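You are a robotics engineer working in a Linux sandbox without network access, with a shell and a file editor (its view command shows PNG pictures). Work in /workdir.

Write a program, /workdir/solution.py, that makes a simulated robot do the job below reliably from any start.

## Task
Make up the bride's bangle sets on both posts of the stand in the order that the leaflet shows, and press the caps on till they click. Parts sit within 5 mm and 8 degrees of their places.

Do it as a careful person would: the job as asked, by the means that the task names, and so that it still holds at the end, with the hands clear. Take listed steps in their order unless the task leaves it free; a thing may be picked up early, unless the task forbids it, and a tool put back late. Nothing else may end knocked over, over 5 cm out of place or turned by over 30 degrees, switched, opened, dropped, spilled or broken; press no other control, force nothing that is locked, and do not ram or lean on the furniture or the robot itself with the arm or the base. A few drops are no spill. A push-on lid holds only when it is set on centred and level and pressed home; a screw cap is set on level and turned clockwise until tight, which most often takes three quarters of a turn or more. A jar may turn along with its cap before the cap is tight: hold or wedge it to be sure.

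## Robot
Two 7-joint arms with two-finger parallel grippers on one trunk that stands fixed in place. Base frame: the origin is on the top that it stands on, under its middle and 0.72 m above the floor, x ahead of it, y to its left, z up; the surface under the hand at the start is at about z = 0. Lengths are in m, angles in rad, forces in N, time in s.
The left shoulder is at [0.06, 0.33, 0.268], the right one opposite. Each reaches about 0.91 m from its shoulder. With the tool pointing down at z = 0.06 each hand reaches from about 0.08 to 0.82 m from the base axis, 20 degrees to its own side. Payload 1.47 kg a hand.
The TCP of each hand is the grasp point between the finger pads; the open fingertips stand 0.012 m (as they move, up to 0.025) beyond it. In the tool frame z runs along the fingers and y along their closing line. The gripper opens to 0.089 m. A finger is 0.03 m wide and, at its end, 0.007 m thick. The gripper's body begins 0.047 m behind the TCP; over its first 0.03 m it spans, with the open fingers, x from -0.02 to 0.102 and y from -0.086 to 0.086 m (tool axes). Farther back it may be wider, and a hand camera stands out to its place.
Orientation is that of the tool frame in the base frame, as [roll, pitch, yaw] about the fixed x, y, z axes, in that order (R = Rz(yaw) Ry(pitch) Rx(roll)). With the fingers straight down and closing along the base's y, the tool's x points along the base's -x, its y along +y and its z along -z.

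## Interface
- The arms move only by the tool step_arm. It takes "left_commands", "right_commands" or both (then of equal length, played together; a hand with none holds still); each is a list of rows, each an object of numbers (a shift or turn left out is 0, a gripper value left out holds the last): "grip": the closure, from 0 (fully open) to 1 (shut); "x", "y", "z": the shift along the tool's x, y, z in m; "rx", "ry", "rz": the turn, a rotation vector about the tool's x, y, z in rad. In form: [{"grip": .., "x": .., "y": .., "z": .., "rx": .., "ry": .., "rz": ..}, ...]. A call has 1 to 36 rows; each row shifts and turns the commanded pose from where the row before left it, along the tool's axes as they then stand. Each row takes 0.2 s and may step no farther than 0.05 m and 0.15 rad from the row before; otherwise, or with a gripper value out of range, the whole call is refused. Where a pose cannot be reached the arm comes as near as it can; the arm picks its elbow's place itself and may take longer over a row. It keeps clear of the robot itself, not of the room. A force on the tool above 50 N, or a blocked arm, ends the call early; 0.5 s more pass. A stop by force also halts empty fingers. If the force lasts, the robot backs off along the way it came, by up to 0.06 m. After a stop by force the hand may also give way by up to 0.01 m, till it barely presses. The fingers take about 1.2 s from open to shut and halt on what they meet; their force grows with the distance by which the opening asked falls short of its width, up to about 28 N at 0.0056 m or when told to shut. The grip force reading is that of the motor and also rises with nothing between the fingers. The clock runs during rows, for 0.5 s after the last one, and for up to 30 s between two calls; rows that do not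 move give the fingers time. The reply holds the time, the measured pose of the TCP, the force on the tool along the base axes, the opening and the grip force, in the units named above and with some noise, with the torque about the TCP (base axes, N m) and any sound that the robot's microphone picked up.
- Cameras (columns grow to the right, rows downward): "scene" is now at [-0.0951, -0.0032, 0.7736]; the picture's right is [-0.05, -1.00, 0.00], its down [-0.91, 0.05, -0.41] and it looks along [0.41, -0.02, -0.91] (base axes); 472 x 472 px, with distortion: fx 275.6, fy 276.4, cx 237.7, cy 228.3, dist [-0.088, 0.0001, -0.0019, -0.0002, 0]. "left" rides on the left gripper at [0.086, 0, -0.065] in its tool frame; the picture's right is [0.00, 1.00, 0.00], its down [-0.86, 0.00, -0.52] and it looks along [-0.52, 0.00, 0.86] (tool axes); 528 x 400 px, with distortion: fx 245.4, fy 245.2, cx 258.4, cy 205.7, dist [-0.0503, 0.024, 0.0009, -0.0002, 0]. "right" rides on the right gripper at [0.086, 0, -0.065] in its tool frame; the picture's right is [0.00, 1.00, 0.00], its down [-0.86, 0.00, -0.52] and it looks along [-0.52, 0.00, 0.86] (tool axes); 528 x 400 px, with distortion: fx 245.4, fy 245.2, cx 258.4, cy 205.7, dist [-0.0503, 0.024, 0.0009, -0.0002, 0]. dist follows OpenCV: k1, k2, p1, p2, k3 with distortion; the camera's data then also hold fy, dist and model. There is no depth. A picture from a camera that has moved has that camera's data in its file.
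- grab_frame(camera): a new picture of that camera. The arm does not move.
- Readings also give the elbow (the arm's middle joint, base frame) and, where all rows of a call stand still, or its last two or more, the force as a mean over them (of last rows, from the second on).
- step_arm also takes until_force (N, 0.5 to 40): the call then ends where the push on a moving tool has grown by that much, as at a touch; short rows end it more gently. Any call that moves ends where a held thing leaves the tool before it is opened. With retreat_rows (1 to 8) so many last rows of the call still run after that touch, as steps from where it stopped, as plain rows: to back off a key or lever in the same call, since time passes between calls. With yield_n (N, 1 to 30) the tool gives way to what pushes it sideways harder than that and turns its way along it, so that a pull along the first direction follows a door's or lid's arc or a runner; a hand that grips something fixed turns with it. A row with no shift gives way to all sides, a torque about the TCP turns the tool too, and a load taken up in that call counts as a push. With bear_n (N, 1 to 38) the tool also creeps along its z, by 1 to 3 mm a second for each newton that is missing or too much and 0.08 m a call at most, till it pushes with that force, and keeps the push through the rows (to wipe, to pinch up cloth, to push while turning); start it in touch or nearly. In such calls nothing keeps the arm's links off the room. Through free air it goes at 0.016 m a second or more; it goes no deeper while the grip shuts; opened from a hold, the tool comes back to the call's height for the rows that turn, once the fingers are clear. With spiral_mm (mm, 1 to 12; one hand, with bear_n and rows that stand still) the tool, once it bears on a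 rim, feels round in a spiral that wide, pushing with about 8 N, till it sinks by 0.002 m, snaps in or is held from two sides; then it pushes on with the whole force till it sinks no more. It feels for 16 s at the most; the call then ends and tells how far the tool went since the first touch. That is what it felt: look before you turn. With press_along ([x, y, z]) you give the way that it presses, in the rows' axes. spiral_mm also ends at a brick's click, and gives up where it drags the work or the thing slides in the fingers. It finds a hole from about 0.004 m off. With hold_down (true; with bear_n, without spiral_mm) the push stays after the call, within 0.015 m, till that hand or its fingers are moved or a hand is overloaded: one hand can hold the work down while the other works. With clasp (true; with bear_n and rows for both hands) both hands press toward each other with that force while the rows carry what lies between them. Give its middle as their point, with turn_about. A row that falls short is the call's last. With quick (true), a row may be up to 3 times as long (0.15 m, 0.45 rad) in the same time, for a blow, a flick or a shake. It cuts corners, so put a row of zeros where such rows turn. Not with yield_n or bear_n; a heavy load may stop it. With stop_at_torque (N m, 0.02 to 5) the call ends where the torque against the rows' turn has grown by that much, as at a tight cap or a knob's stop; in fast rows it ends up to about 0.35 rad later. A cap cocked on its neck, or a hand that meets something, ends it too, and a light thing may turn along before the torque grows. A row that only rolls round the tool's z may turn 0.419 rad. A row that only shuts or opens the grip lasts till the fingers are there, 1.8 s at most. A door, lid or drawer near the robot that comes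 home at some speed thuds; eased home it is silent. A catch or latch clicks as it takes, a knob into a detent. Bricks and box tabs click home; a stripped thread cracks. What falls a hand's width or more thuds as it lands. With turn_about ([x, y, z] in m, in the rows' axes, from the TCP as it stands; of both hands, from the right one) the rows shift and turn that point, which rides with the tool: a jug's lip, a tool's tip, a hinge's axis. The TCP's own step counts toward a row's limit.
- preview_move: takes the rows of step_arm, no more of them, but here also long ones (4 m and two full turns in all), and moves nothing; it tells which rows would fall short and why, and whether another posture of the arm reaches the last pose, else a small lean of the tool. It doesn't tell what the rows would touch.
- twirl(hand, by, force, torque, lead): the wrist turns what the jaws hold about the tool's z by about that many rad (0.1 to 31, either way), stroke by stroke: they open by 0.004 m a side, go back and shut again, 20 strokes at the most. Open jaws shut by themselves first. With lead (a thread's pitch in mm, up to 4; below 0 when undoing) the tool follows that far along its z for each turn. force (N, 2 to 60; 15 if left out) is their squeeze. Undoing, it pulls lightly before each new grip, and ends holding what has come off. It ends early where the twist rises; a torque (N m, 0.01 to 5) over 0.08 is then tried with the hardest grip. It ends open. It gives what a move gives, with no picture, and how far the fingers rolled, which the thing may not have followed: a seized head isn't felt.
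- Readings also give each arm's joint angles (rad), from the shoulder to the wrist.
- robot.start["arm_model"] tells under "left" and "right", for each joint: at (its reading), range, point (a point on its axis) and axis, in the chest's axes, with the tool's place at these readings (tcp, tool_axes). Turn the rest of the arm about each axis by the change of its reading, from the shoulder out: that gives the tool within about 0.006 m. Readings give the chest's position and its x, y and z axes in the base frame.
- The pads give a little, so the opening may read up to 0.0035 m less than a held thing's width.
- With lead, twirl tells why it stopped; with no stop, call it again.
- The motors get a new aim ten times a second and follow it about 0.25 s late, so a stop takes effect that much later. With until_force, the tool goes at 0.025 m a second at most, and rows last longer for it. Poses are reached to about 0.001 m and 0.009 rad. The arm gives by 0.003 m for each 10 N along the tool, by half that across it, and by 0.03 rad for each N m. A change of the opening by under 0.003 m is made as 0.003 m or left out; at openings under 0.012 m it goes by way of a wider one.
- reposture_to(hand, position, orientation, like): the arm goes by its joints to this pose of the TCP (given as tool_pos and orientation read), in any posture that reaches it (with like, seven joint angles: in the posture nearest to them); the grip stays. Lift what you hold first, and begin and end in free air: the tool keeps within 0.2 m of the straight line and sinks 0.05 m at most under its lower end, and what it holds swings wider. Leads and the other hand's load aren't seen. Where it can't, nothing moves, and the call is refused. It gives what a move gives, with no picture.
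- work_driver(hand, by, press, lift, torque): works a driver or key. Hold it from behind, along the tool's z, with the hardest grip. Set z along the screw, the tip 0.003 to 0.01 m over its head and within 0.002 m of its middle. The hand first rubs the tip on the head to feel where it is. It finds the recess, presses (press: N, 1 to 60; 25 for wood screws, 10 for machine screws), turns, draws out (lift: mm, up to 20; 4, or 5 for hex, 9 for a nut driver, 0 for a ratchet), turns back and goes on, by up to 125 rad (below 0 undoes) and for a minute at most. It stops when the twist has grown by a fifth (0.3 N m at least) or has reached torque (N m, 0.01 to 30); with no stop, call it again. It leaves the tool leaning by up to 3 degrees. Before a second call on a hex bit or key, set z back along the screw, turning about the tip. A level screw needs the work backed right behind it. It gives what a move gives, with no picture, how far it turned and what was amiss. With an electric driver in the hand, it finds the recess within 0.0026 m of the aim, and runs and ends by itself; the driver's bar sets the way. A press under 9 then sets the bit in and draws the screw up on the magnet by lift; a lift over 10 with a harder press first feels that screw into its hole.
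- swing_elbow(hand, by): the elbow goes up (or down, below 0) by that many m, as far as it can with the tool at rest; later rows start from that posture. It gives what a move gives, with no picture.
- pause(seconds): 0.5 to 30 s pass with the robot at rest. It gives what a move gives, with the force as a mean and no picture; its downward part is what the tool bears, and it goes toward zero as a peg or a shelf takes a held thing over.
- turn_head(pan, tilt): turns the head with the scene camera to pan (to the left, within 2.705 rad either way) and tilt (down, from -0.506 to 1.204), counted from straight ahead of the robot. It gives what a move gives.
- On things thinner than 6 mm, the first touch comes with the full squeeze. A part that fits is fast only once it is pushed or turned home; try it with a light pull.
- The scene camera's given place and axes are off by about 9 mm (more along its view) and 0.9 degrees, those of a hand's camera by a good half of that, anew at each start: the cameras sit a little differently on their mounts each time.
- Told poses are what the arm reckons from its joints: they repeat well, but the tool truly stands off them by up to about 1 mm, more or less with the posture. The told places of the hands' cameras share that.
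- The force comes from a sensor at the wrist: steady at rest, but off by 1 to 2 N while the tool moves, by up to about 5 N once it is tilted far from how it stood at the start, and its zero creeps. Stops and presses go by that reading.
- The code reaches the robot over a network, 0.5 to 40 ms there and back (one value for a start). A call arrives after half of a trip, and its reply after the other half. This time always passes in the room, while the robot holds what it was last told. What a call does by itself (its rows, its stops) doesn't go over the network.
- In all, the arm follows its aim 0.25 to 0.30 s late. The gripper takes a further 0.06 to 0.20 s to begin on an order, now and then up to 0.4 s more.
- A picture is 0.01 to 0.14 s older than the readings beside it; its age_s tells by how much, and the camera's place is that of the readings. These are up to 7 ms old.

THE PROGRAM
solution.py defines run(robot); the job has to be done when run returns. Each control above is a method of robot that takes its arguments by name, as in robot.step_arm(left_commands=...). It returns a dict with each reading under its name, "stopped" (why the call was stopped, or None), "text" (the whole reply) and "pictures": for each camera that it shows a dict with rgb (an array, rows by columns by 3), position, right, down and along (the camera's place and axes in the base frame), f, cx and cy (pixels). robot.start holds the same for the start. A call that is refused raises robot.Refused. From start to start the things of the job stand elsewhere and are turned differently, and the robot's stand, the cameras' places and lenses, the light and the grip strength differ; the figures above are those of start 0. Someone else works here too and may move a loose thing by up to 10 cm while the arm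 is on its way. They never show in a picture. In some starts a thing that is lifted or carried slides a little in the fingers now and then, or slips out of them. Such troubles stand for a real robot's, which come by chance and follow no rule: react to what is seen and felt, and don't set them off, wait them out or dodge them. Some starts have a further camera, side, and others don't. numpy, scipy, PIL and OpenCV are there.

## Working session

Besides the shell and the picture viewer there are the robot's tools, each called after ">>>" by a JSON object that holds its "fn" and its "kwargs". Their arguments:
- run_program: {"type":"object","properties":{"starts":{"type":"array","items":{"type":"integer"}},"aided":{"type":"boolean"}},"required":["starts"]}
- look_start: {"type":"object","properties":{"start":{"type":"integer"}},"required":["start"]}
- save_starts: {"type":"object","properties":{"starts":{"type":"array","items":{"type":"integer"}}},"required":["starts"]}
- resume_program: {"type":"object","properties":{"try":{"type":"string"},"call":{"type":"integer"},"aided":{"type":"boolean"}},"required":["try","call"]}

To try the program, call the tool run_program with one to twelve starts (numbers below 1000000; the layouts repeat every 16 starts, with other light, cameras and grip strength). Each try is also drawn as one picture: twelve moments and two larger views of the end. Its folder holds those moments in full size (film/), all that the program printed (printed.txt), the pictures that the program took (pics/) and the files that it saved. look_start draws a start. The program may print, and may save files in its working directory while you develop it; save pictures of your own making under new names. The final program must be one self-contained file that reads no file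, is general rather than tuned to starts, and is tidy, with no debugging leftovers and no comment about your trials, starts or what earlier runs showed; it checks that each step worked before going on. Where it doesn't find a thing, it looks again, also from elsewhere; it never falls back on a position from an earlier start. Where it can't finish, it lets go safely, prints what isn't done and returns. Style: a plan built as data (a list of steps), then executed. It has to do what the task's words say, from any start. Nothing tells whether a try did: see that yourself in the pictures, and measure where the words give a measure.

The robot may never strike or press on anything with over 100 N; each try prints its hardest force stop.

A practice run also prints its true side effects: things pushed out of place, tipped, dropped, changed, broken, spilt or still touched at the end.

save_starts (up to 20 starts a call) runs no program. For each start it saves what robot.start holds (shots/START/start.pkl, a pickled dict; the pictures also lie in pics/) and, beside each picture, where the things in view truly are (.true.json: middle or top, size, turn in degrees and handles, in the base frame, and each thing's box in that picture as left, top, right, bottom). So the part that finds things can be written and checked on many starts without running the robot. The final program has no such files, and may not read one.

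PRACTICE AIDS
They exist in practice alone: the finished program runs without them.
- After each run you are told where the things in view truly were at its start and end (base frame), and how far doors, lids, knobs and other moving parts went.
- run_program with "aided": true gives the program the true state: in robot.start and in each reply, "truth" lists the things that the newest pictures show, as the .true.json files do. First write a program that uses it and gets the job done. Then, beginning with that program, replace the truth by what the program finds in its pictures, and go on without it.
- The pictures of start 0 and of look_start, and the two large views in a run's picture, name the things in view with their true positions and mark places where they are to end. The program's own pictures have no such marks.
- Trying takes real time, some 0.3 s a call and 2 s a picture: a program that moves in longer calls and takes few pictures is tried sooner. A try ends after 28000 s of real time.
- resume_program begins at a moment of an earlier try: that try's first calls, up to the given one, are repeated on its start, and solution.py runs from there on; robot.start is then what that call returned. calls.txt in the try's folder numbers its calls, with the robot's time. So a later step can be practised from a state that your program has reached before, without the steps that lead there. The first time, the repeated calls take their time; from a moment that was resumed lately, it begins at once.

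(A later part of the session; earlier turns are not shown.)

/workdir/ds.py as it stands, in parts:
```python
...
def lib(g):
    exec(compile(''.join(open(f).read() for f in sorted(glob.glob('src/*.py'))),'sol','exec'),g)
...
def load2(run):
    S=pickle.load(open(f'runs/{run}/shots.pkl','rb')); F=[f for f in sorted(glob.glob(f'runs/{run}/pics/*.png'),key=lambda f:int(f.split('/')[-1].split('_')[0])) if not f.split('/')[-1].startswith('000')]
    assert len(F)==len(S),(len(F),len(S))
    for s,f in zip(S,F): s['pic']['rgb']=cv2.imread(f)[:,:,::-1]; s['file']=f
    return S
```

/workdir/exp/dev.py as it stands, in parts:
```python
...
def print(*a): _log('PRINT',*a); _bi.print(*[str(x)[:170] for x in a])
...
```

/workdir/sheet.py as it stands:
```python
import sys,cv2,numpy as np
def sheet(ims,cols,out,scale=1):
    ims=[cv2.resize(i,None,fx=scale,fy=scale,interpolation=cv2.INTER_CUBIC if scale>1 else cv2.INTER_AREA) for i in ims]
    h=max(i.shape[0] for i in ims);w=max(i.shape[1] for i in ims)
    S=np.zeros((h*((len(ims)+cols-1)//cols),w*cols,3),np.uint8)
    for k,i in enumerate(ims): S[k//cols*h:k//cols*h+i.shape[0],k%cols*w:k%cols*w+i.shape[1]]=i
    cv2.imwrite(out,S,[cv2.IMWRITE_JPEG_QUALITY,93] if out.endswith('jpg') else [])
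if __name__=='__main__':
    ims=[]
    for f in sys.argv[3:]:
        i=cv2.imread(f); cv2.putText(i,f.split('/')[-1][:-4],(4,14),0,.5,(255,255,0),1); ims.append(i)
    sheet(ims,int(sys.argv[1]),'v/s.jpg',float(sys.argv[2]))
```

```bash
cd /workdir && cat src/e_job.py
```

```text
# ---------------------------------------------------------------- looking for things

class Scout:
    """Takes the hand cameras to where they see the stand, the leaflet and the parts."""

    def __init__(self, rig):
        self.rig, self.bench = rig, rig.bench
        self.unsearched = np.zeros((0, 3))

    def views_around(self):
        """Pictures from where the arms stand: as they are, with the wrists rolled and with the head turned."""
        rig = self.rig
        for camera in HANDS + ("scene",):
            yield rig.look(camera)
        for hand in reversed(HANDS):
            for roll in np.linspace(-2.5, 2.5, 6):
                sweep = np.linspace(rig.joints(hand), np.append(rig.joints(hand)[:6], roll), 20)
                gaps = rig.space(hand).gap(sweep)
                if gaps.min() > min(gaps[0] - 0.005, 0.01):
                    rig.reposture(hand, sweep[-1])
                    yield rig.look(hand)
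        if "head pan, tilt" in rig.state:
            for pan in (-0.9, 0.0, 0.9):
                rig.call("turn_head", pan=pan, tilt=1.0)
                yield rig.look("scene")

    def find_stand(self):
        for view in self.views_around():
            fill, posts = spot_posts(view)
            if fill > 0.6:
                self.bench.posts, self.bench.middle = posts, posts.mean(0)
                try:
                    return self.look_down_on_stand(HANDS)
                except Trouble:
                    self.bench.middle = None
        raise Trouble("the stand is nowhere to be seen")

    def calibrate_cameras(self):
        """Circle the stand with each hand that reaches it, to learn how its camera sits."""
        rig, bench = self.rig, self.bench
        leans = np.array([0, -0.2, 0.2])
        for hand in sorted(set(HANDS) - set(rig.mounts), key=lambda h: norm(rig.pose(h)[0] - bench.middle)):
            away = bench.middle - rig.arms[hand].shoulder
            views = []
            for turn, z in ((0, 0.29), (-0.7, 0.18), (-2.1, 0.18), (0.7, 0.18), (2.1, 0.18)):
                axes = tool_down(np.arctan2(away[1], away[0]) + turn, leans)
                way = rig.best_way([hand], np.tile(at_height(bench.posts.mean(0), z), (3, 1)), axes, 20 * abs(leans))
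                if way:
                    rig.reach(hand, way[2])
                    views.append(rig.look(hand))
            if len(views) >= 4:
                rig.mounts[hand], bench.posts = calibrate(views, bench.posts)
                bench.middle = bench.posts.mean(0)
        if not rig.mounts:
            raise Trouble("neither hand reaches the stand")

    def fit_post(self, view, post, near, span):
        """Where a post stands, by its top or by the cap on it, and how well that fits."""
        capped = "cap" in self.bench.stacks[post]
        foot, match = fit_upright(view, "cap" if capped else "post", at_height(near, POST_TOP * capped), span)
        return at_height(foot, 0), match

    def look_down_on_stand(self, hands):
        """Find both posts anew, from high above where they were."""
        axes = tool_down(HEADINGS[::2])
        view = self.look_from(hands, np.tile(at_height(self.bench.posts.mean(0), 0.3), (len(axes), 1)), axes)
        options = []
        for first in (0, 1):
            foot, _ = self.fit_post(view, first, self.bench.posts[first], 0.11)
            guesses = self.bench.posts + foot - self.bench.posts[first]
            posts, matches = zip(*(self.fit_post(view, post, guesses[post], 0.035) for post in (0, 1)))
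            if min(matches) > GOOD_MATCH and abs(norm(posts[1] - posts[0]) - POST_SPACING) < 0.01:
                options.append((min(matches), np.array(posts)))
        if not options:
            raise Trouble("the posts are not where they were seen")
        self.bench.posts = max(options, key=lambda option: option[0])[1]

    def sight_post(self, hand, view, post):
        """Bring the stand's place up to date from a view of one post; returns whether that view showed it."""
        foot, match = self.fit_post(view, post, self.bench.posts[post], 0.008)
        if match > GOOD_MATCH:
            self.bench.posts = self.bench.posts + foot - self.bench.posts[post]
            return True
        self.look_down_on_stand([hand])
        return False

    def look_from(self, hands, positions, axes, extra_cost=0.0):
        """A picture from the easiest of some tool poses."""
        way = self.rig.best_way(hands, positions, axes, extra_cost)
        if not way:
            raise Trouble("no hand reaches a place to look from")
        self.rig.reach(way[0], way[2])
        return self.rig.look(way[0])

    def look_at_stack(self, hand, post):
        """A picture of a post from the side and above."""
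        headings, leans = grid(HEADINGS, (0, -0.2)).reshape(-1, 2).T
        axes = tool_down(headings, leans)
        for _ in range(2):
            eyes = self.bench.posts[post] + 0.125 * rot(2, headings)[:, :, 0]
            positions = (eyes - axes @ CAMERA) * (1, 1, 0) + 0.165 * UP
            turn = 1 - axes[:, :, 0] @ self.rig.pose(hand)[1][:, 0]
            view = self.look_from([hand], positions, axes, 2 * turn)
            if self.sight_post(hand, view, post):
                return view
        raise Trouble("the post's top cannot be seen")

    def read_leaflet(self):
        """Find the leaflet behind the stand, then read the order of the bangles from close by."""
        bench, hands = self.bench, list(self.rig.mounts)
        for side in (0, 0.3, -0.3):
            sides = side + np.array([0, -0.2, 0.2, -0.4, 0.4])
            axes = tool_down(np.pi + sides, -0.73)
            eyes = bench.middle + (0.29, 0, 0.33) - 0.31 * rot(2, sides)[:, :, 0]
            view = self.look_from(hands, eyes - axes @ CAMERA, axes, 3 * abs(sides - side))
            pose, match = fit_leaflet(view, bench.middle + (0.25, 0, 0), (0.09, 0.2, 0.27), CARD_AND_PLAN)
            if match > 0.5:
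                bench.leaflet = pose
                break
        else:
            raise Trouble("the leaflet is nowhere to be seen")
        sides, leans = grid((0, -0.2, 0.2), (-0.5, -0.35, -0.65)).reshape(-1, 2).T
        axes = tool_down(np.pi + pose[2] + sides, leans)
        eyes = on_leaflet(pose, np.array([[0.58, 0.28]])) - 0.19 * axes @ unit(np.array([-0.3, 0, 1]))
        view = self.look_from(hands, eyes - axes @ CAMERA, axes, 5 * abs(sides) + 3 * abs(leans + 0.5))
        pose, match = fit_leaflet(view, pose, (0, 0, 0), UPPER_PANELS)
        if match < 0.25:
            raise Trouble("the leaflet is not where it was seen")
        return read_order(view, pose)

    def search_anew(self):
        self.unsearched = self.bench.cells(0.03)

    def look_for_parts(self, hand):
        """Take a picture from where the hand is, and note the parts in it."""
        rig, bench = self.rig, self.bench
        view = rig.look(hand)
        spots = round_spots(view, 0.0)
        seen = [identify(view, spot) for spot in spots[rig.in_sight(view, spots)]
                if spot[1] < bench.middle[1] + bench.TO_THE_LEFT + 0.1]
        bench.note([part for part in seen if part],
                   [part for part in bench.parts if rig.in_sight(view, part.foot[None], 0.008)[0]])
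        aslant = unit(view.eye - self.unsearched)[:, 2] < 0.97
        self.unsearched = self.unsearched[~(aslant & rig.in_sight(view, self.unsearched, 0.01))]

    def search(self, wanted):
        """Look over the bench, where most of it is unsearched first, till the wanted parts are all found."""
        rig, bench = self.rig, self.bench
        eyes = bench.cells(0.11) + 0.36 * UP
        axes = tool_down(HEADINGS[::3])
        untried = np.ones((len(eyes), len(axes)), bool) & (bench.gap(eyes) > 0.05)[:, None]
        gains = None
        while Counter(wanted) - Counter(part.kind for part in bench.parts):
            if gains is None:
                gains = np.array([(in_field(eye, axes, self.unsearched)
                                   & rig.unblocked(eye, self.unsearched, 0.012)).sum(1) for eye in eyes])
            gains = gains * untried
            if gains.max() < 1:
                return False
            best = np.argsort(-gains, axis=None)[:min(16, np.count_nonzero(gains))]
            i, j = np.unravel_index(best, gains.shape)
            way = rig.best_way(rig.mounts, eyes[i] - axes[j] @ CAMERA, axes[j], -4 * gains[i, j] / gains.max())
            if way:
                hand, k, track = way
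                untried[i[k], j[k]], gains = False, None
                rig.reach(hand, track)
                self.look_for_parts(hand)
            else:
                untried[i, j] = False
        return True


def in_field(eye, axes, points):
    """For each tool orientation, which points a hand camera at the eye would show well, above the fingers."""
    x, y, z = np.moveaxis((points - eye) @ axes, -1, 0)
    return (x < -0.02 * z) & (x > -0.7 * z) & (np.abs(y) < 0.75 * z - 0.4 * x) & (np.hypot(x, y) > 0.26 * z)


# ---------------------------------------------------------------- handling the parts

HEADINGS = np.arange(24) * np.pi / 12
LEANS = (0.0, -0.2, 0.2, -0.4, 0.4, -0.55, 0.6, 0.8)
HOVER, CARRY_HEIGHT = 0.14, 0.14
DEEPEST = 0.05                      # a held bangle goes no lower on its post: the palm would meet the pin


@dataclass(frozen=True)
class Grip:
    width: float                    # of the part, where it is held
    tips: float                     # height of the fingertips above the part's foot
    wide: float                     # the openings to come with, to squeeze with and to let go with
    tight: float
    loose: float


def grip_for(kind):
    if kind == "cap":
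        return Grip(2 * KNOB_RADIUS, 0.013, 0.050, 0.010, 0.045)
    return Grip(2 * BANGLE_OUTER, 0.003, 0.078, 0.052, 0.074)


def planned_hold(kind, lean):
    grip = grip_for(kind)
    tips = np.array([0, 0, tip_reach(grip.width)])
    return np.append(tips - (grip.tips + 0.008 * abs(np.sin(lean))) * UP @ tool_down(0, lean), lean)


@dataclass
class Load:
    hand: str
    kind: str
    hold: np.ndarray


class Handler:
    """Picks the parts up and puts them on the posts, one at a time."""

    def __init__(self, scout):
        self.scout, self.rig, self.bench = scout, scout.rig, scout.bench
        self.load = None
        self.rng = np.random.default_rng(0)

    def seat(self, kind, post):
        """How low a held part's foot goes on the post."""
        return POST_TOP if kind == "cap" else max(self.bench.stack_top(post), DEEPEST) + 0.001

    def ways_down(self, load, part):
        """Ways to the part on the bench, along the fingers; after a failure, others than the last."""
        axes = tool_down(HEADINGS, load.hold[3])
        space = self.rig.space(load.hand, grip_for(load.kind).wide, False, alone=True, but_part=part)
        return space.approaches(part.foot - axes @ load.hold[:3], axes, part.failures * self.rng.random(len(axes)),
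                                [-HOVER * axes[:, :, 2]])

    def ways_on(self, load, post):
        """Ways onto a post: from a place where the camera sees its top, across and then straight down."""
        axes, foot = tool_down(HEADINGS, load.hold[3]), at_height(self.bench.posts[post], self.seat(load.kind, post))
        positions = foot - axes @ load.hold[:3]
        lifts = np.tile((CARRY_HEIGHT - foot[2]) * UP, (len(axes), 1))
        eyes, sight_lines = positions + lifts + axes @ CAMERA, axes @ (-0.22, 0, 1)
        aims = eyes + sight_lines * (POST_TOP - eyes[:, 2:]) / sight_lines[:, 2:]
        space = self.rig.space(load.hand, grip_for(load.kind).width, True, alone=True, but_post=post)
        return space.approaches(positions, axes, np.zeros(len(axes)), [lifts, (foot - aims) * (1, 1, 0)])

    def choose_grasp(self, part, post=None):
        """The best (load, way) to take a part, so that it can go onto the post if one is given; or None."""
        best_cost, best = np.inf, None
        for lean, hand in product(LEANS, self.rig.mounts):
            if best_cost < 8 * abs(lean) + 2.5:
                break
            load = Load(hand, part.kind, planned_hold(part.kind, lean))
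            down = self.ways_down(load, part)
            onward = down if post is None or not down else self.ways_on(load, post)
            if onward:
                cost = down[0][0] + onward[0][0] + 8 * abs(lean) + part.failures * self.rng.random()
                if cost < best_cost:
                    best_cost, best = cost, (load, down[0])
        return best

    def fetch(self, kind, post):
        """Pick up a part for a post. One that cannot go there as it lies is first moved to a better place."""
        if not self.scout.search([kind]):
            self.scout.search_anew()
            raise Trouble(f"no {kind} part is to be seen")
        parts = sorted((part for part in self.bench.parts if part.kind == kind),
                       key=lambda part: 0.2 * part.failures + norm(part.foot - self.bench.posts[post]))
        for target, part in product((post, None), parts):
            grasp = self.choose_grasp(part, target)
            if grasp:
                self.pick(part, *grasp)
                if target is None:
                    part = self.set_down(post)
                    self.pick(part, *self.choose_grasp(part, post))
                return
        raise Trouble(f"no {kind} part is within reach")

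    def pick(self, part, load, way):
        rig, hand, grip = self.rig, load.hand, grip_for(load.kind)
        axes, planned = tool_down(HEADINGS[way[1]], load.hold[3]), part.foot
        part.failures += 1
        rig.grip(hand, grip.wide)
        rig.reach(hand, way[2])
        self.scout.look_for_parts(hand)
        if part.foot is planned and part in self.bench.parts:
            self.bench.parts.remove(part)
        if part not in self.bench.parts or part.kind != load.kind or norm(part.foot - planned) > 0.008:
            self.scout.search_anew()
            raise Trouble(f"the {load.kind} part is not where it was seen")
        position = part.foot - axes @ load.hold[:3]
        try:
            rig.move_freely(hand, position - 0.03 * axes[:, 2], axes)
            rig.move(hand, position, axes, step=0.005, rest=1, until_force=4)
            if norm(rig.pose(hand)[0] - position) > 0.003:
                raise Trouble("the fingers met something on their way down")
            rig.grip(hand, grip.tight)
            reached, axes_reached = rig.pose(hand)
            load.hold[:3] = (part.foot - reached) @ axes_reached * (1, 0, 1)
            self.take(load)
            self.bench.parts.remove(part)
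            self.check_grip()
        finally:
            rig.move_freely(hand, position - HOVER * axes[:, 2], axes)

    def take(self, load):
        self.load, self.rig.loaded[load.hand] = load, True

    def let_go(self):
        load, self.load = self.load, None
        self.rig.loaded[load.hand] = False
        self.rig.grip(load.hand, grip_for(load.kind).loose)

    def check_grip(self):
        load = self.load
        if abs(self.rig.opening(load.hand) + 0.001 - grip_for(load.kind).width) > 0.004:
            self.let_go()
            self.scout.search_anew()
            raise Trouble(f"the {load.kind} part is not in the fingers")

    def set_down(self, post=None):
        """Lay the held part on a free place; if a post is given, on one from where it can go onto that."""
        rig, bench, load = self.rig, self.bench, self.load
        places = bench.cells(0.06)
        places = places[(bench.gap(places) > 0.07) & (fixture_gap(places, rig.feet) > 0.1)]
        for place in sorted(places, key=lambda place: norm(place - bench.posts.mean(0)))[:25]:
            part = Part(load.kind, place)
            ways = self.ways_down(load, part)
            if ways and (post is None or self.choose_grasp(part, post)):
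                break
        else:
            raise Trouble(f"no free place for the {load.kind} part")
        axes = tool_down(HEADINGS[ways[0][1]], load.hold[3])
        position = place - axes @ load.hold[:3]
        rig.reach(load.hand, ways[0][2])
        try:
            rig.move_freely(load.hand, position - 0.03 * axes[:, 2], axes)
            rig.move(load.hand, position, axes, step=0.004, until_force=4)
            self.let_go()
            bench.parts.append(part)
        finally:
            rig.move_freely(load.hand, position - HOVER * axes[:, 2], axes)
        return part

    def line_up(self, post):
        """Bring the held part level and centred over the post, by a picture that shows both."""
        rig, load = self.rig, self.load
        for _ in range(3):
            self.check_grip()
            ways = self.ways_on(load, post)
            if not ways:
                break
            rig.reach(load.hand, ways[0][2])
            self.check_grip()
            view, before = rig.look(load.hand), load.hold
            hold, match = fit_held(view, load.kind, rig.pose(load.hand), before)
            if match < 0.42:
                break
            load.hold = hold
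            seen = load.kind if load.kind == "cap" else bangle_colour(view, *self.held_pose(), view.white())
            if seen != load.kind:
                load.kind = seen
                break
            if self.scout.sight_post(load.hand, view, post) and abs(hold[3] - before[3]) < 0.1:
                axes = tool_down(HEADINGS[ways[0][1]], hold[3])
                for z in (CARRY_HEIGHT - 0.005, PIN_TOP + 0.006):
                    rig.move_freely(load.hand, at_height(self.bench.posts[post], z) - axes @ hold[:3], axes, rest=1)
                return axes
        self.set_down()
        raise Trouble("the part has to be taken anew")

    def held_pose(self):
        return held_pose(self.rig.pose(self.load.hand), self.load.hold)

    def put_on(self, post):
        """Lower the held part onto the post and let go of it, but only once it has gone down."""
        rig, load = self.rig, self.load
        axes = self.line_up(post)
        seat = self.seat(load.kind, post)
        position = at_height(self.bench.posts[post], seat) - axes @ load.hold[:3]
        try:
            if load.kind == "cap":
                rig.move(load.hand, position, axes, step=0.002, until_force=3)
                rig.rows(load.hand, [{}] * 8, bear_n=36, spiral_mm=4, press_along=(-UP @ axes).tolist())
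            else:
                rig.move(load.hand, position, axes, step=0.004, until_force=6, yield_n=2)
            self.check_grip()
            if self.held_pose()[0][2] > seat + 0.007:
                raise Trouble(f"the {load.kind} part does not go down")
            self.let_go()
        finally:
            rig.rise(load.hand)

    def push_down(self, hand, post, opening, height, force):
        """Push on what is on a post with the fingertips, from the given height on; returns how low they got."""
        rig = self.rig
        headings, leans = grid(HEADINGS, (0, -0.2, 0.2)).reshape(-1, 2).T
        axes = tool_down(headings, leans)
        positions = at_height(self.bench.posts[post], height) - tip_reach(opening) * axes[:, :, 2]
        lifts = np.tile((0.15 - height) * UP, (len(axes), 1))
        ways = rig.space(hand, opening, alone=True, but_post=post).approaches(positions, axes, 20 * abs(leans), [lifts])
        if not ways:
            raise Trouble("the post is out of reach")
        _, k, track = ways[0]
        rig.grip(hand, opening)
        rig.reach(hand, track)
        try:
            rig.move(hand, positions[k], axes[k], step=0.004, until_force=6, yield_n=3)
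            if force:
                rig.rows(hand, [{}] * 12, bear_n=force, press_along=(-UP @ axes[k]).tolist())
            return rig.pose(hand)[0][2] - positions[k, 2] + height
        finally:
            rig.rise(hand)


# ---------------------------------------------------------------- the plan

@dataclass
class Step:
    title: str
    action: Callable
    arguments: tuple = ()
    tries: int = 3


class Job:
    """The steps of the job. Each one raises Trouble unless it has seen or felt that it worked."""

    def __init__(self, robot):
        self.bench = Bench()
        self.rig = Rig(robot, self.bench)
        self.scout = Scout(self.rig)
        self.handler = Handler(self.scout)
        self.order = []
        self.carrier = None         # the hand that had this step's part, which may by now be on its post

    def preparation(self):
        return [Step("find the stand", self.scout.find_stand),
                Step("calibrate the hand cameras", self.scout.calibrate_cameras),
                Step("read the leaflet", self.read_leaflet),
                Step("find the parts", self.find_parts)]

    def assembly(self):
        posts = list(enumerate(("right", "left")))
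        return ([Step(f"thread bangle {layer} ({kind}) onto the {side} post", self.thread, (kind, post), 8)
                 for layer, kind in enumerate(self.order, 1) for post, side in posts]
                + [Step(f"press a cap onto the {side} post", self.cap, (post,), 8) for post, side in posts])

    def ending(self):
        return [Step("put down what is held", self.put_down), Step("take the hands clear", self.clear_hands)]

    def read_leaflet(self):
        self.order = self.scout.read_leaflet()
        print("The leaflet shows, from the bottom up:", ", ".join(self.order))

    def find_parts(self):
        self.scout.search_anew()
        if not self.scout.search(2 * (self.order + ["cap"])):
            print("Not all parts are in sight yet; they will be looked for again in their turn.")
            self.scout.search_anew()

    def bring(self, kind, post):
        handler = self.handler
        if handler.load and handler.load.kind != kind:
            handler.set_down()
        if not handler.load:
            handler.fetch(kind, post)
        self.carrier = handler.load.hand
        handler.put_on(post)

    def thread(self, kind, post):
        if self.handler.load or not self.carrier:
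            self.bring(kind, post)
        top = self.bench.stack_top(post) + HEIGHT[kind]
        view = self.scout.look_at_stack(self.carrier, post)
        excess = stack_height(view, self.bench.posts[post]) - min(top, POST_SHOULDER)
        if excess < -0.007:
            self.carrier = None
            raise Trouble("the bangle is not on the post")
        if excess > 0.008:
            lowest = max(top, DEEPEST)
            if self.handler.push_down(self.carrier, post, 2 * BANGLE_INNER + 0.002, lowest, 0) > lowest + 0.004:
                raise Trouble("the bangle sticks on the post")
        self.bench.stacks[post].append(kind)
        self.carrier = None

    def cap(self, post):
        if self.handler.load or not self.carrier:
            self.rig.heard.clear()
            self.bring("cap", post)
        self.bench.stacks[post].append("cap")
        self.carrier = None

    def put_down(self):
        if self.handler.load:
            self.handler.check_grip()
            self.handler.set_down()

    def clear_hands(self):
        for hand in HANDS:
            self.rig.rise(hand, 0.24)


def execute(plan):
    """Carry out the steps in turn, each with its tries; returns those that are not done."""
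    for number, step in enumerate(plan):
        for _ in range(step.tries):
            try:
                step.action(*step.arguments)
                break
            except Trouble as trouble:
                print(f"{step.title}: {trouble}")
        else:
            return plan[number:]
    return []


def run(robot):
    job = Job(robot)
    undone = execute(job.preparation())
    undone = undone + job.assembly() if undone else execute(job.assembly())
    undone += execute(job.ending())
    print("Not done: " + "; ".join(step.title for step in undone) if undone else "Both bangle sets are made up.")
```

```bash
cd /workdir && ls runs | tail -30; ls runs/011_start9; grep -n -E "PRINT|fit_held|move |call" runs/011_start9/log.txt | cut -c1-260 | head -120
```

```text
002_start1
003_start14
004_start4
005_start15
005_start2
006_start4
007_start18
007_start23
007_start25
007_start30
007_start31
008_start15
010_start15
010_start4
010_start46
010_start9
011_start15
011_start4
011_start46
011_start9
calls.txt
film
film.png
log.txt
pics
printed.txt
shots.pkl
solution.py
30:  36.1   34 PRINT The leaflet shows, from the bottom up: gold, red, green, pearl, red, gold
40:  59.9   54 move right off [-0.4 -0.8  0.3] F [ 0.6  0.1 -0.2]
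42:  66.6   62 fit_held gold 0.62 [-1.1 -0.3  0.7  0. ]
44:  73.0   69 move right off [-0.1 -0.1  1. ] F [ 0.2  0.1 -0.6]
51:  85.3   78 move right off [0.4 0.2 0.1] F [ 0.   0.2 -0.1]
53:  90.6   85 fit_held gold 0.64 [-1.   0.   0.6  0. ]
55:  97.0   91 move right off [0.4 0.  1.3] F [ 0.3  0.  -0.4]
62: 110.0  101 move right off [ 0.5 -0.7  0.3] F [0.3 0.3 0. ]
64: 115.6  107 fit_held red 0.69 [-1.2 -0.1  1.2 -1.4]
66: 122.3  114 move right off [-0.5 -0.7  1. ] F [ 0.3  0.3 -0.5]
73: 134.1  123 move right off [-0.7 -0.6  0.3] F [0.4 0.1 0. ]
75: 139.6  131 fit_held red 0.71 [-1.9  0.   1.   0. ]
77: 146.1  139 move right off [0.7 0.5 0.9] F [ 0.4  0.  -0.2]
84: 158.9  151 move right off [-0.2  0.1 -0.1] F [ 0.5  0.1 -0.2]
86: 164.0  158 fit_held green 0.70 [-4.9 -0.2  1.6  0. ]
88: 170.7  169 move right off [-1.  -0.3 -0.5] F [ 0.7  0.3 -0.2]
95: 183.8  180 move right off [ 0.4  0.2 -0.4] F [ 0.3 -0.2  0.1]
97: 189.4  187 fit_held green 0.60 [-1.8 -0.3  1.6  0. ]
99: 194.6  195 call step_arm stopped in row 12 (right hand): the force on the tool changed by as much as was asked; the commanded pose now lies on the row's line, as far along as the tool got None [array([ 0.3, -0.8,  0.4]), array([0.6, 0.2, 0.3])] [0.0888, 0.
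100: 194.6  195 move right off [-13.4  -0.3 -26.4] F [0.6 0.2 0.3]
101: 196.0  197 PRINT thread bangle 3 (green) onto the left post: the green part does not go down
103: 197.9  201 fit_held green 0.55 [ -3.5  -0.3   1.9 246.5]
106: 200.0  205 fit_held green 0.62 [ -0.1  -0.    0.2 -10.8]
108: 204.5  212 call step_arm stopped in row 9 (right hand): the force on the tool changed by as much as was asked; the commanded pose now lies on the row's line, as far along as the tool got None [array([ 0.1, -0.7,  0.5]), array([ 0.6,  0.3, -0.3])] [0.0888,
109: 204.5  212 move right off [ -8.7   0.3 -42. ] F [ 0.6  0.3 -0.3]
110: 205.4  213 PRINT thread bangle 3 (green) onto the left post: the green part does not go down
112: 207.4  216 fit_held green 0.62 [ -0.3   0.1  -1.5 122.9]
115: 209.7  220 fit_held green 0.65 [ 0.1  0.3 -0.2  0. ]
117: 214.2  226 call step_arm stopped in row 9 (right hand): the force on the tool changed by as much as was asked; the commanded pose now lies on the row's line, as far along as the tool got None [array([ 0.1, -0.8,  0.5]), array([ 0.8,  0. , -0.3])] [0.0888,
118: 214.2  226 move right off [ -2.5   0.5 -44.4] F [ 0.8  0.  -0.3]
119: 215.1  227 PRINT thread bangle 3 (green) onto the left post: the green part does not go down
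121: 217.0  231 fit_held green 0.68 [ 0.2 -0.1 -0.6 30.2]
123: 223.4  242 move right off [ 0.3  0.1 -1.1] F [ 0.6  0.  -0.2]
130: 234.7  252 move right off [-0.3  0.2 -0. ] F [0.1 0.1 0.1]
132: 239.9  258 fit_held pearl 0.60 [-0.  -0.3  0.4  0. ]
134: 245.8  265 move right off [0.2 0.  0.3] F [ 0.5  0.2 -0.5]
141: 257.4  274 move right off [0.4 0.7 0.3] F [ 0.5  0.4 -0.2]
143: 262.7  280 fit_held pearl 0.55 [-1.5 -0.1  1.2  0. ]
145: 268.5  288 move right off [-0.3 -0.2 -0.5] F [ 0.5  0.  -0.2]
152: 282.9  300 move right off [ 0.3 -0.6 -0.2] F [0.6 0.2 0.1]
154: 289.8  311 fit_held red 0.67 [-1.5 -0.1  1.   0. ]
156: 295.2  319 move right off [-0.3  0.1  0.1] F [0.6 0.2 0.2]
163: 309.0  330 move right off [-0.8  0.1  0.2] F [0.4 0.2 0.2]
165: 315.3  338 fit_held red 0.71 [-1.8 -0.2  1.  -0.9]
167: 320.5  346 move right off [-0.5 -0.6 -0.6] F [0.4 0.3 0.9]
174: 332.0  357 move right off [-0.8  0.2 -0.2] F [0.4 0.2 0.3]
176: 337.5  365 fit_held gold 0.66 [-0.6 -0.   0.4  0. ]
178: 342.1  370 move right off [ 0.2 -0.5  0. ] F [ 0.3  0.3 -0.3]
185: 354.3  381 move right off [-0.   0.   0.2] F [0.6 0.4 0.2]
187: 360.3  388 fit_held gold 0.58 [-1.1 -0.4  0.2 14.7]
189: 364.9  394 move right off [ 0.1 -0.5  0. ] F [ 0.4  0.5 -0.4]
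196: 378.7  407 move right off [ 0.1 -0.4  0.4] F [0.5 0.2 0.2]
198: 385.1  415 fit_held cap 0.53 [-1.5 -0.1  0.9  0. ]
200: 389.4  421 call step_arm stopped in row 6 (right hand): the force on the tool changed by as much as was asked; the commanded pose now lies on the row's line, as far along as the tool got None [array([-0.2, -0.9,  0.1]), array([-0.4,  0.3,  0.2])] [0.0888,
201: 389.4  421 move right off [ 1.5 -0.3 -9. ] F [-0.4  0.3  0.2]
202: 392.5  442 call step_arm stopped in row 8 (right hand): it sank and bears again, or is held from two sides; the commanded pose is now the measured one snap [array([-0.05, -0.92,  0.1 ]), array([-1.85,  3.5 , 13.73])] [0.0888, 0.0215] [array([0.2998, 0.330
206: 402.0  454 move right off [0.  0.  0.7] F [0.  0.2 0.3]
208: 408.0  462 fit_held cap 0.61 [-1.3 -0.3  0.7 -3. ]
210: 411.9  469 call step_arm stopped in row 6 (right hand): the force on the tool changed by as much as was asked; the commanded pose now lies on the row's line, as far along as the tool got None [array([-0.1, -0.9,  0.1]), array([-0.3,  0.3,  0.5])] [0.0888,
211: 411.9  469 move right off [  0.6   0.2 -10.5] F [-0.3  0.3  0.5]
212: 419.1  523 call step_arm stopped in row 8 (right hand): it sank and bears again, or is held from two sides; the commanded pose is now the measured one None [array([-0.15, -0.86, -0.02]), array([-0.37,  1.14, 13.38])] [0.0888, 0.0215] [array([0.2998, 0.330
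213: 422.3  529 PRINT Both bangle sets are made up.
```

```bash
cd /workdir && for s in 4 15 46 9; do echo == $s; grep -n -E "choose_grasp|fit_held|move |does not go|stack_height" runs/011_start$s/log.txt | cut -c1-150 | grep -B4 -A1 "does not go" ; done
```

```text
== 4
93: 191.3  180 choose_grasp green [0.216 0.131 0.   ] 0 ('right', 0.0, 0.0)
96: 199.7  186 move right off [-0.4 -0.4  0.5] F [-0.2 -0.2  0. ]
98: 206.2  195 fit_held green 0.69 [-0.5 -0.   0.9  0. ]
101: 211.5  202 move right off [ -0.6  -0.  -27.7] F [ 0.  -0.1 -0.3]
102: 212.7  204 PRINT thread bangle 3 (green) onto the right post: the green part does not go down
104: 214.6  208 fit_held green 0.64 [ -2.1   0.1  -0.1 196.5]
--
136: 279.2  280 choose_grasp pearl [ 0.1574 -0.4881  0.    ] 0 ('right', -0.2, 0.9)
139: 286.5  286 move right off [ 0.7 -0.6 -0.6] F [ 0.2 -0.1  0.2]
141: 292.0  293 fit_held pearl 0.53 [-1.6 -0.1  0.5  1.4]
144: 297.2  301 move right off [ -4.2  -0.1 -18.1] F [-0.1 -0.1  0. ]
145: 298.1  302 PRINT thread bangle 4 (pearl) onto the right post: the pearl part does not go down
147: 300.0  306 fit_held pearl 0.46 [ -1.3  -0.3   0.  180.8]
150: 302.2  309 fit_held pearl 0.49 [ 0.   0.4 -0.2  0. ]
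153: 308.1  316 move right off [  0.3  -0.5 -10.8] F [0.1 0.1 0.1]
154: 309.2  318 PRINT thread bangle 4 (pearl) onto the right post: the pearl part does not go down
156: 311.2  321 fit_held pearl 0.49 [-0.3 -0.  -0.4 -3.9]
159: 317.2  331 move right off [  0.6  -0.1 -10.7] F [-0.3 -0.1  0.8]
160: 318.3  332 PRINT thread bangle 4 (pearl) onto the right post: the pearl part does not go down
162: 320.3  336 fit_held pearl 0.49 [-0.3  0.   0.1  0. ]
165: 326.2  344 move right off [  0.   -0.3 -10.5] F [-0.3  0.   0.9]
166: 327.4  346 PRINT thread bangle 4 (pearl) onto the right post: the pearl part does not go down
168: 329.4  349 fit_held pearl 0.49 [ 0.2 -0.  -0.1  0. ]
171: 335.2  358 move right off [  0.1  -0.2 -10.4] F [-0.2 -0.1  0.6]
172: 336.4  360 PRINT thread bangle 4 (pearl) onto the right post: the pearl part does not go down
174: 338.4  364 fit_held pearl 0.49 [-0.2 -0.  -0.3  0. ]
177: 344.2  371 move right off [ -0.4   0.2 -10.8] F [-0.2 -0.4  1. ]
178: 345.5  373 PRINT thread bangle 4 (pearl) onto the right post: the pearl part does not go down
180: 347.5  377 fit_held pearl 0.49 [-0.3 -0.2  0.3  0. ]
183: 353.4  386 move right off [ -0.3   0.3 -10.6] F [-0.1 -0.2  0.9]
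184: 354.5  388 PRINT thread bangle 4 (pearl) onto the right post: the pearl part does not go down
185: 361.1  397 move right off [ 0.5 -0.3  0.1] F [ 0.1 -0.1  0.1]
== 15
33:  59.8   53 choose_grasp gold [ 0.0404 -0.4393  0.    ] 0 ('right', -0.4, 1.5)
36:  70.0   61 move right off [-0.   0.3  0.5] F [-0.5  0.3  0.9]
38:  76.0   68 fit_held gold 0.52 [-1.9  0.1  1.3  0. ]
41:  81.4   74 move right off [-12.1  -0.1 -27.5] F [-0.7 -0.1  0.6]
42:  82.3   75 PRINT thread bangle 1 (gold) onto the right post: the gold part does not go down
44:  84.2   79 fit_held gold 0.58 [ -4.2   0.1   0.2 249.1]
== 46
== 9
92: 174.7  173 choose_grasp green [ 0.1072 -0.2228  0.    ] 1 ('right', -0.4, 1.4)
95: 183.8  180 move right off [ 0.4  0.2 -0.4] F [ 0.3 -0.2  0.1]
97: 189.4  187 fit_held green 0.60 [-1.8 -0.3  1.6  0. ]
100: 194.6  195 move right off [-13.4  -0.3 -26.4] F [0.6 0.2 0.3]
101: 196.0  197 PRINT thread bangle 3 (green) onto the left post: the green part does not go down
103: 197.9  201 fit_held green 0.55 [ -3.5  -0.3   1.9 246.5]
106: 200.0  205 fit_held green 0.62 [ -0.1  -0.    0.2 -10.8]
109: 204.5  212 move right off [ -8.7   0.3 -42. ] F [ 0.6  0.3 -0.3]
110: 205.4  213 PRINT thread bangle 3 (green) onto the left post: the green part does not go down
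112: 207.4  216 fit_held green 0.62 [ -0.3   0.1  -1.5 122.9]
115: 209.7  220 fit_held green 0.65 [ 0.1  0.3 -0.2  0. ]
118: 214.2  226 move right off [ -2.5   0.5 -44.4] F [ 0.8  0.  -0.3]
119: 215.1  227 PRINT thread bangle 3 (green) onto the left post: the green part does not go down
121: 217.0  231 fit_held green 0.68 [ 0.2 -0.1 -0.6 30.2]
```

```bash
cd /workdir && cat > t1.py <<'E'
from ds import *
lib(globals())
S=load2('011_start9')
for i,s in enumerate(S):
    if 'line_up' in s['tag']:
        print(i,s['tag']); print(s['truth']); print(s['state']); break
E
python3 t1.py | cut -c1-2500; grep -h fit_held runs/011_start*/log.txt | awk '{print $4,$5,$6,$7,$8,$9,$10}' | head -80 | tr '\n' ';'
```

```text
18 ['bring', 'put_on', 'line_up']
[{'name': 'kara bangle', 'centre': [0.229, -0.317, 0.008], 'size': [0.062, 0.062, 0.016], 'yaw': -50.0, 'tilt': 0, 'foot_top_z': [0.0, 0.016]}, {'name': 'kara bangle', 'centre': [0.289, -0.517, 0.148], 'size': [0.062, 0.062, 0.016], 'yaw': 171.0, 'tilt': 0, 'foot_top_z': [0.14, 0.156]}, {'name': 'lac bangle', 'centre': [0.34, -0.113, 0.006], 'size': [0.062, 0.062, 0.012], 'yaw': 24.0, 'tilt': 0, 'foot_top_z': [0.0, 0.012]}, {'name': 'lac bangle', 'centre': [0.106, -0.225, 0.006], 'size': [0.062, 0.062, 0.012], 'yaw': 48.0, 'tilt': 0, 'foot_top_z': [0.0, 0.012]}, {'name': 'pearl bangle', 'centre': [0.06, -0.629, 0.006], 'size': [0.062, 0.062, 0.012], 'yaw': 133.0, 'tilt': 0, 'foot_top_z': [0.0, 0.012]}, {'name': 'pearl bangle', 'centre': [0.355, -0.212, 0.006], 'size': [0.062, 0.062, 0.012], 'yaw': 159.0, 'tilt': 0, 'foot_top_z': [0.0, 0.012]}, {'name': 'lac bangle', 'centre': [0.141, -0.069, 0.006], 'size': [0.062, 0.062, 0.012], 'yaw': 96.0, 'tilt': 0, 'foot_top_z': [0.0, 0.012]}, {'name': 'kara bangle', 'centre': [0.385, -0.402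, 0.008], 'size': [0.062, 0.062, 0.016], 'yaw': -80.0, 'tilt': 0, 'foot_top_z': [0.0, 0.016]}, {'name': 'kara bangle', 'centre': [0.41, -0.644, 0.008], 'size': [0.062, 0.062, 0.016], 'yaw': -56.0, 'tilt': 0, 'foot_top_z': [0.0, 0.016]}, {'name': 'post cap', 'centre': [0.156, -0.457, 0.013], 'size': [0.06, 0.06, 0.026], 'yaw': -42.0, 'tilt': 0, 'foot_top_z': [0.0, 0.026]}, {'name': 'bridal bangle stand', 'centre': [0.275, -0.515, 0.057], 'size': [0.22, 0.1, 0.114], 'yaw': -90.0, 'tilt': 0, 'foot_top_z': [0.0, 0.114]}, {'name': 'leaflet', 'centre': [0.614, -0.578, 0.133], 'size': [0.42, 0.193, 0.265], 'yaw': -93.0, 'tilt': 0, 'foot_top_z': [0.0, 0.265]}, {'name': 'henna night plate', 'centre': [0.305, 0.325, 0.011], 'size': [0.248, 0.248, 0.021], 'yaw': -90.0, 'tilt': 0, 'foot_top_z': [0.0, 0.021]}, {'name': 'candle', 'centre': [0.385, 0.105, 0.039], 'size': [0.018, 0.018, 0.078], 'yaw': -180.0, 'tilt': 0, 'foot_top_z': [0.0, 0.078]}, {'name': 'leaflet', 'centre': [0.604, 0.325, 0.133], 'size': [0.42, 0.193, 0.265], 'yaw': -90.0, 'tilt': 0, 'foot_top_z': [0.0, 0.265]}, {'name': 'candle ferrule', 'centre': [0.29, 0.115, 0.017], 'size': [0.027, 0.027, 0.034], 'yaw': -180.0, 'tilt': 0, 'foot_top_z': [0.0, 0.034]}]
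{'stopped': None, 'time_s': 66.6, 'left_tool_pos': [0.3, 0.3299, 0.3799], 'left_orientation': [3.141, 0.003, -0.004], 'left_force': [-0.1, -0.7, 0.2], 'left_mean force': [-0.07, -0.53, 0.22], 'left_wrist_torque': [0.1, -0.03, 0.0], 'left_grip_width': 0.0888, 'left_finger_force': 0.0, 'left_joint angles': [-0.311, -0.794, 0.173, 2.239, 0.122, 1.693, -0.178], 'left_elbow': [-0.1021, 0.2689, 0.51], 'right_tool_pos': [0.2896, -0.5161, 0.1638], 'right_orientation': [3.14, 0.0, -1.836], 'right_force': [0.1, 0.0, -0.6], 'right_mean force': [0.0, -0.04, -0.49], 'right_wrist_torque': [0.0, 0.02, 0.0], 'right_grip_width': 0.0617, 'right_finger_force': 19.5, 'right_joint angles': [-0.742, -0.532, 0.059, 2.724, 0.037, 0.951, 1.126], 'right_elbow': [-0.0139, -0.2581, 0.547], "right joints allow a turn about the tool's z of": [2.793, -5.061], 'chest position': [0.0, 0.0, 0.2681], 'chest axes': [[1.0, 0.0, 0.0], [0.0, 1.0, 0.0], [0.0, 0.0, 1.0]], 'head pan, tilt': [-0.785, 1.075]}
gold 0.52 [-1.9 0.1 1.3 0. ];gold 0.58 [ -4.2 0.1 0.2 249.1];gold 0.58 [ 1.4 -0.5 -1.4 -15.4];gold 0.59 [-1.4 0.3 -0.2 0.9] ;red 0.67 [-2.4 0.5 0.9 -4.3] ;red 0.63 [-1.9 0. 1.1 0. ];green 0.68 [-5.2 0.3 0.8 0. ];green 0.66 [-2.3 0.3 0.7 0. ];pearl 0.58 [-1.2 -0.1 0.3 12.9] ;pearl 0.52 [-2.3 0. 0.6 -2.5] ;gold 0.62 [-1.8 0.1 1. 0. ];gold 0.60 [-0.3 0. 0.1 1.6] ;red 0.66 [-1.4 -0.2 0.9 5.5] ;red 0.64 [-1.5 -0.1 0.5 2.3] ;green 0.69 [-0.5 -0. 0.9 0. ];green 0.64 [ -2.1 0.1 -0.1 196.5];green 0.67 [-0.2 0.1 0.6 0. ];green 0.69 [-6.6 -0.2 0.9 0. ];pearl 0.49 [-0.9 0.2 0.5 0. ];pearl 0.53 [-1.6 -0.1 0.5 1.4] ;pearl 0.46 [ -1.3 -0.3 0. 180.8];pearl 0.49 [ 0. 0.4 -0.2 0.;pearl 0.49 [-0.3 -0. -0.4 -3.9] ;pearl 0.49 [-0.3 0. 0.1 0. ];pearl 0.49 [ 0.2 -0. -0.1 0.;pearl 0.49 [-0.2 -0. -0.3 0. ];pearl 0.49 [-0.3 -0.2 0.3 0.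 ];gold 0.55 [ 0. -0.2 -0.3 0.3];gold 0.59 [-2. 0.1 0.1 3.9] ;red 0.63 [-1.2 -0.1 1.3 16.6] ;red 0.61 [-0.4 -0.2 0.4 0. ];green 0.67 [-2. 0. 0.7 0. ];green 0.61 [-0.8 -0.3 0.5 0. ];pearl 0.54 [-1.6 -0.2 0.7 0. ];pearl 0.56 [-1.3 -0.3 1.3 0. ];gold 0.62 [-1.1 -0.3 0.7 0. ];gold 0.64 [-1. 0. 0.6 0. ];red 0.69 [-1.2 -0.1 1.2 -1.4] ;red 0.71 [-1.9 0. 1. 0. ];green 0.70 [-4.9 -0.2 1.6 0. ];green 0.60 [-1.8 -0.3 1.6 0. ];green 0.55 [ -3.5 -0.3 1.9 246.5];green 0.62 [ -0.1 -0. 0.2 -10.8];green 0.62 [ -0.3 0.1 -1.5 122.9];green 0.65 [ 0.1 0.3 -0.2 0.;green 0.68 [ 0.2 -0.1 -0.6 30.2];pearl 0.60 [-0. -0.3 0.4 0. ];pearl 0.55 [-1.5 -0.1 1.2 0. ];red 0.67 [-1.5 -0.1 1. 0. ];red 0.71 [-1.8 -0.2 1. -0.9] ;gold 0.66 [-0.6 -0. 0.4 0. ];gold 0.58 [-1.1 -0.4 0.2 14.7] ;cap 0.53 [-1.5 -0.1 0.9 0. ];cap 0.61 [-1.3 -0.3 0.7 -3. ];
```

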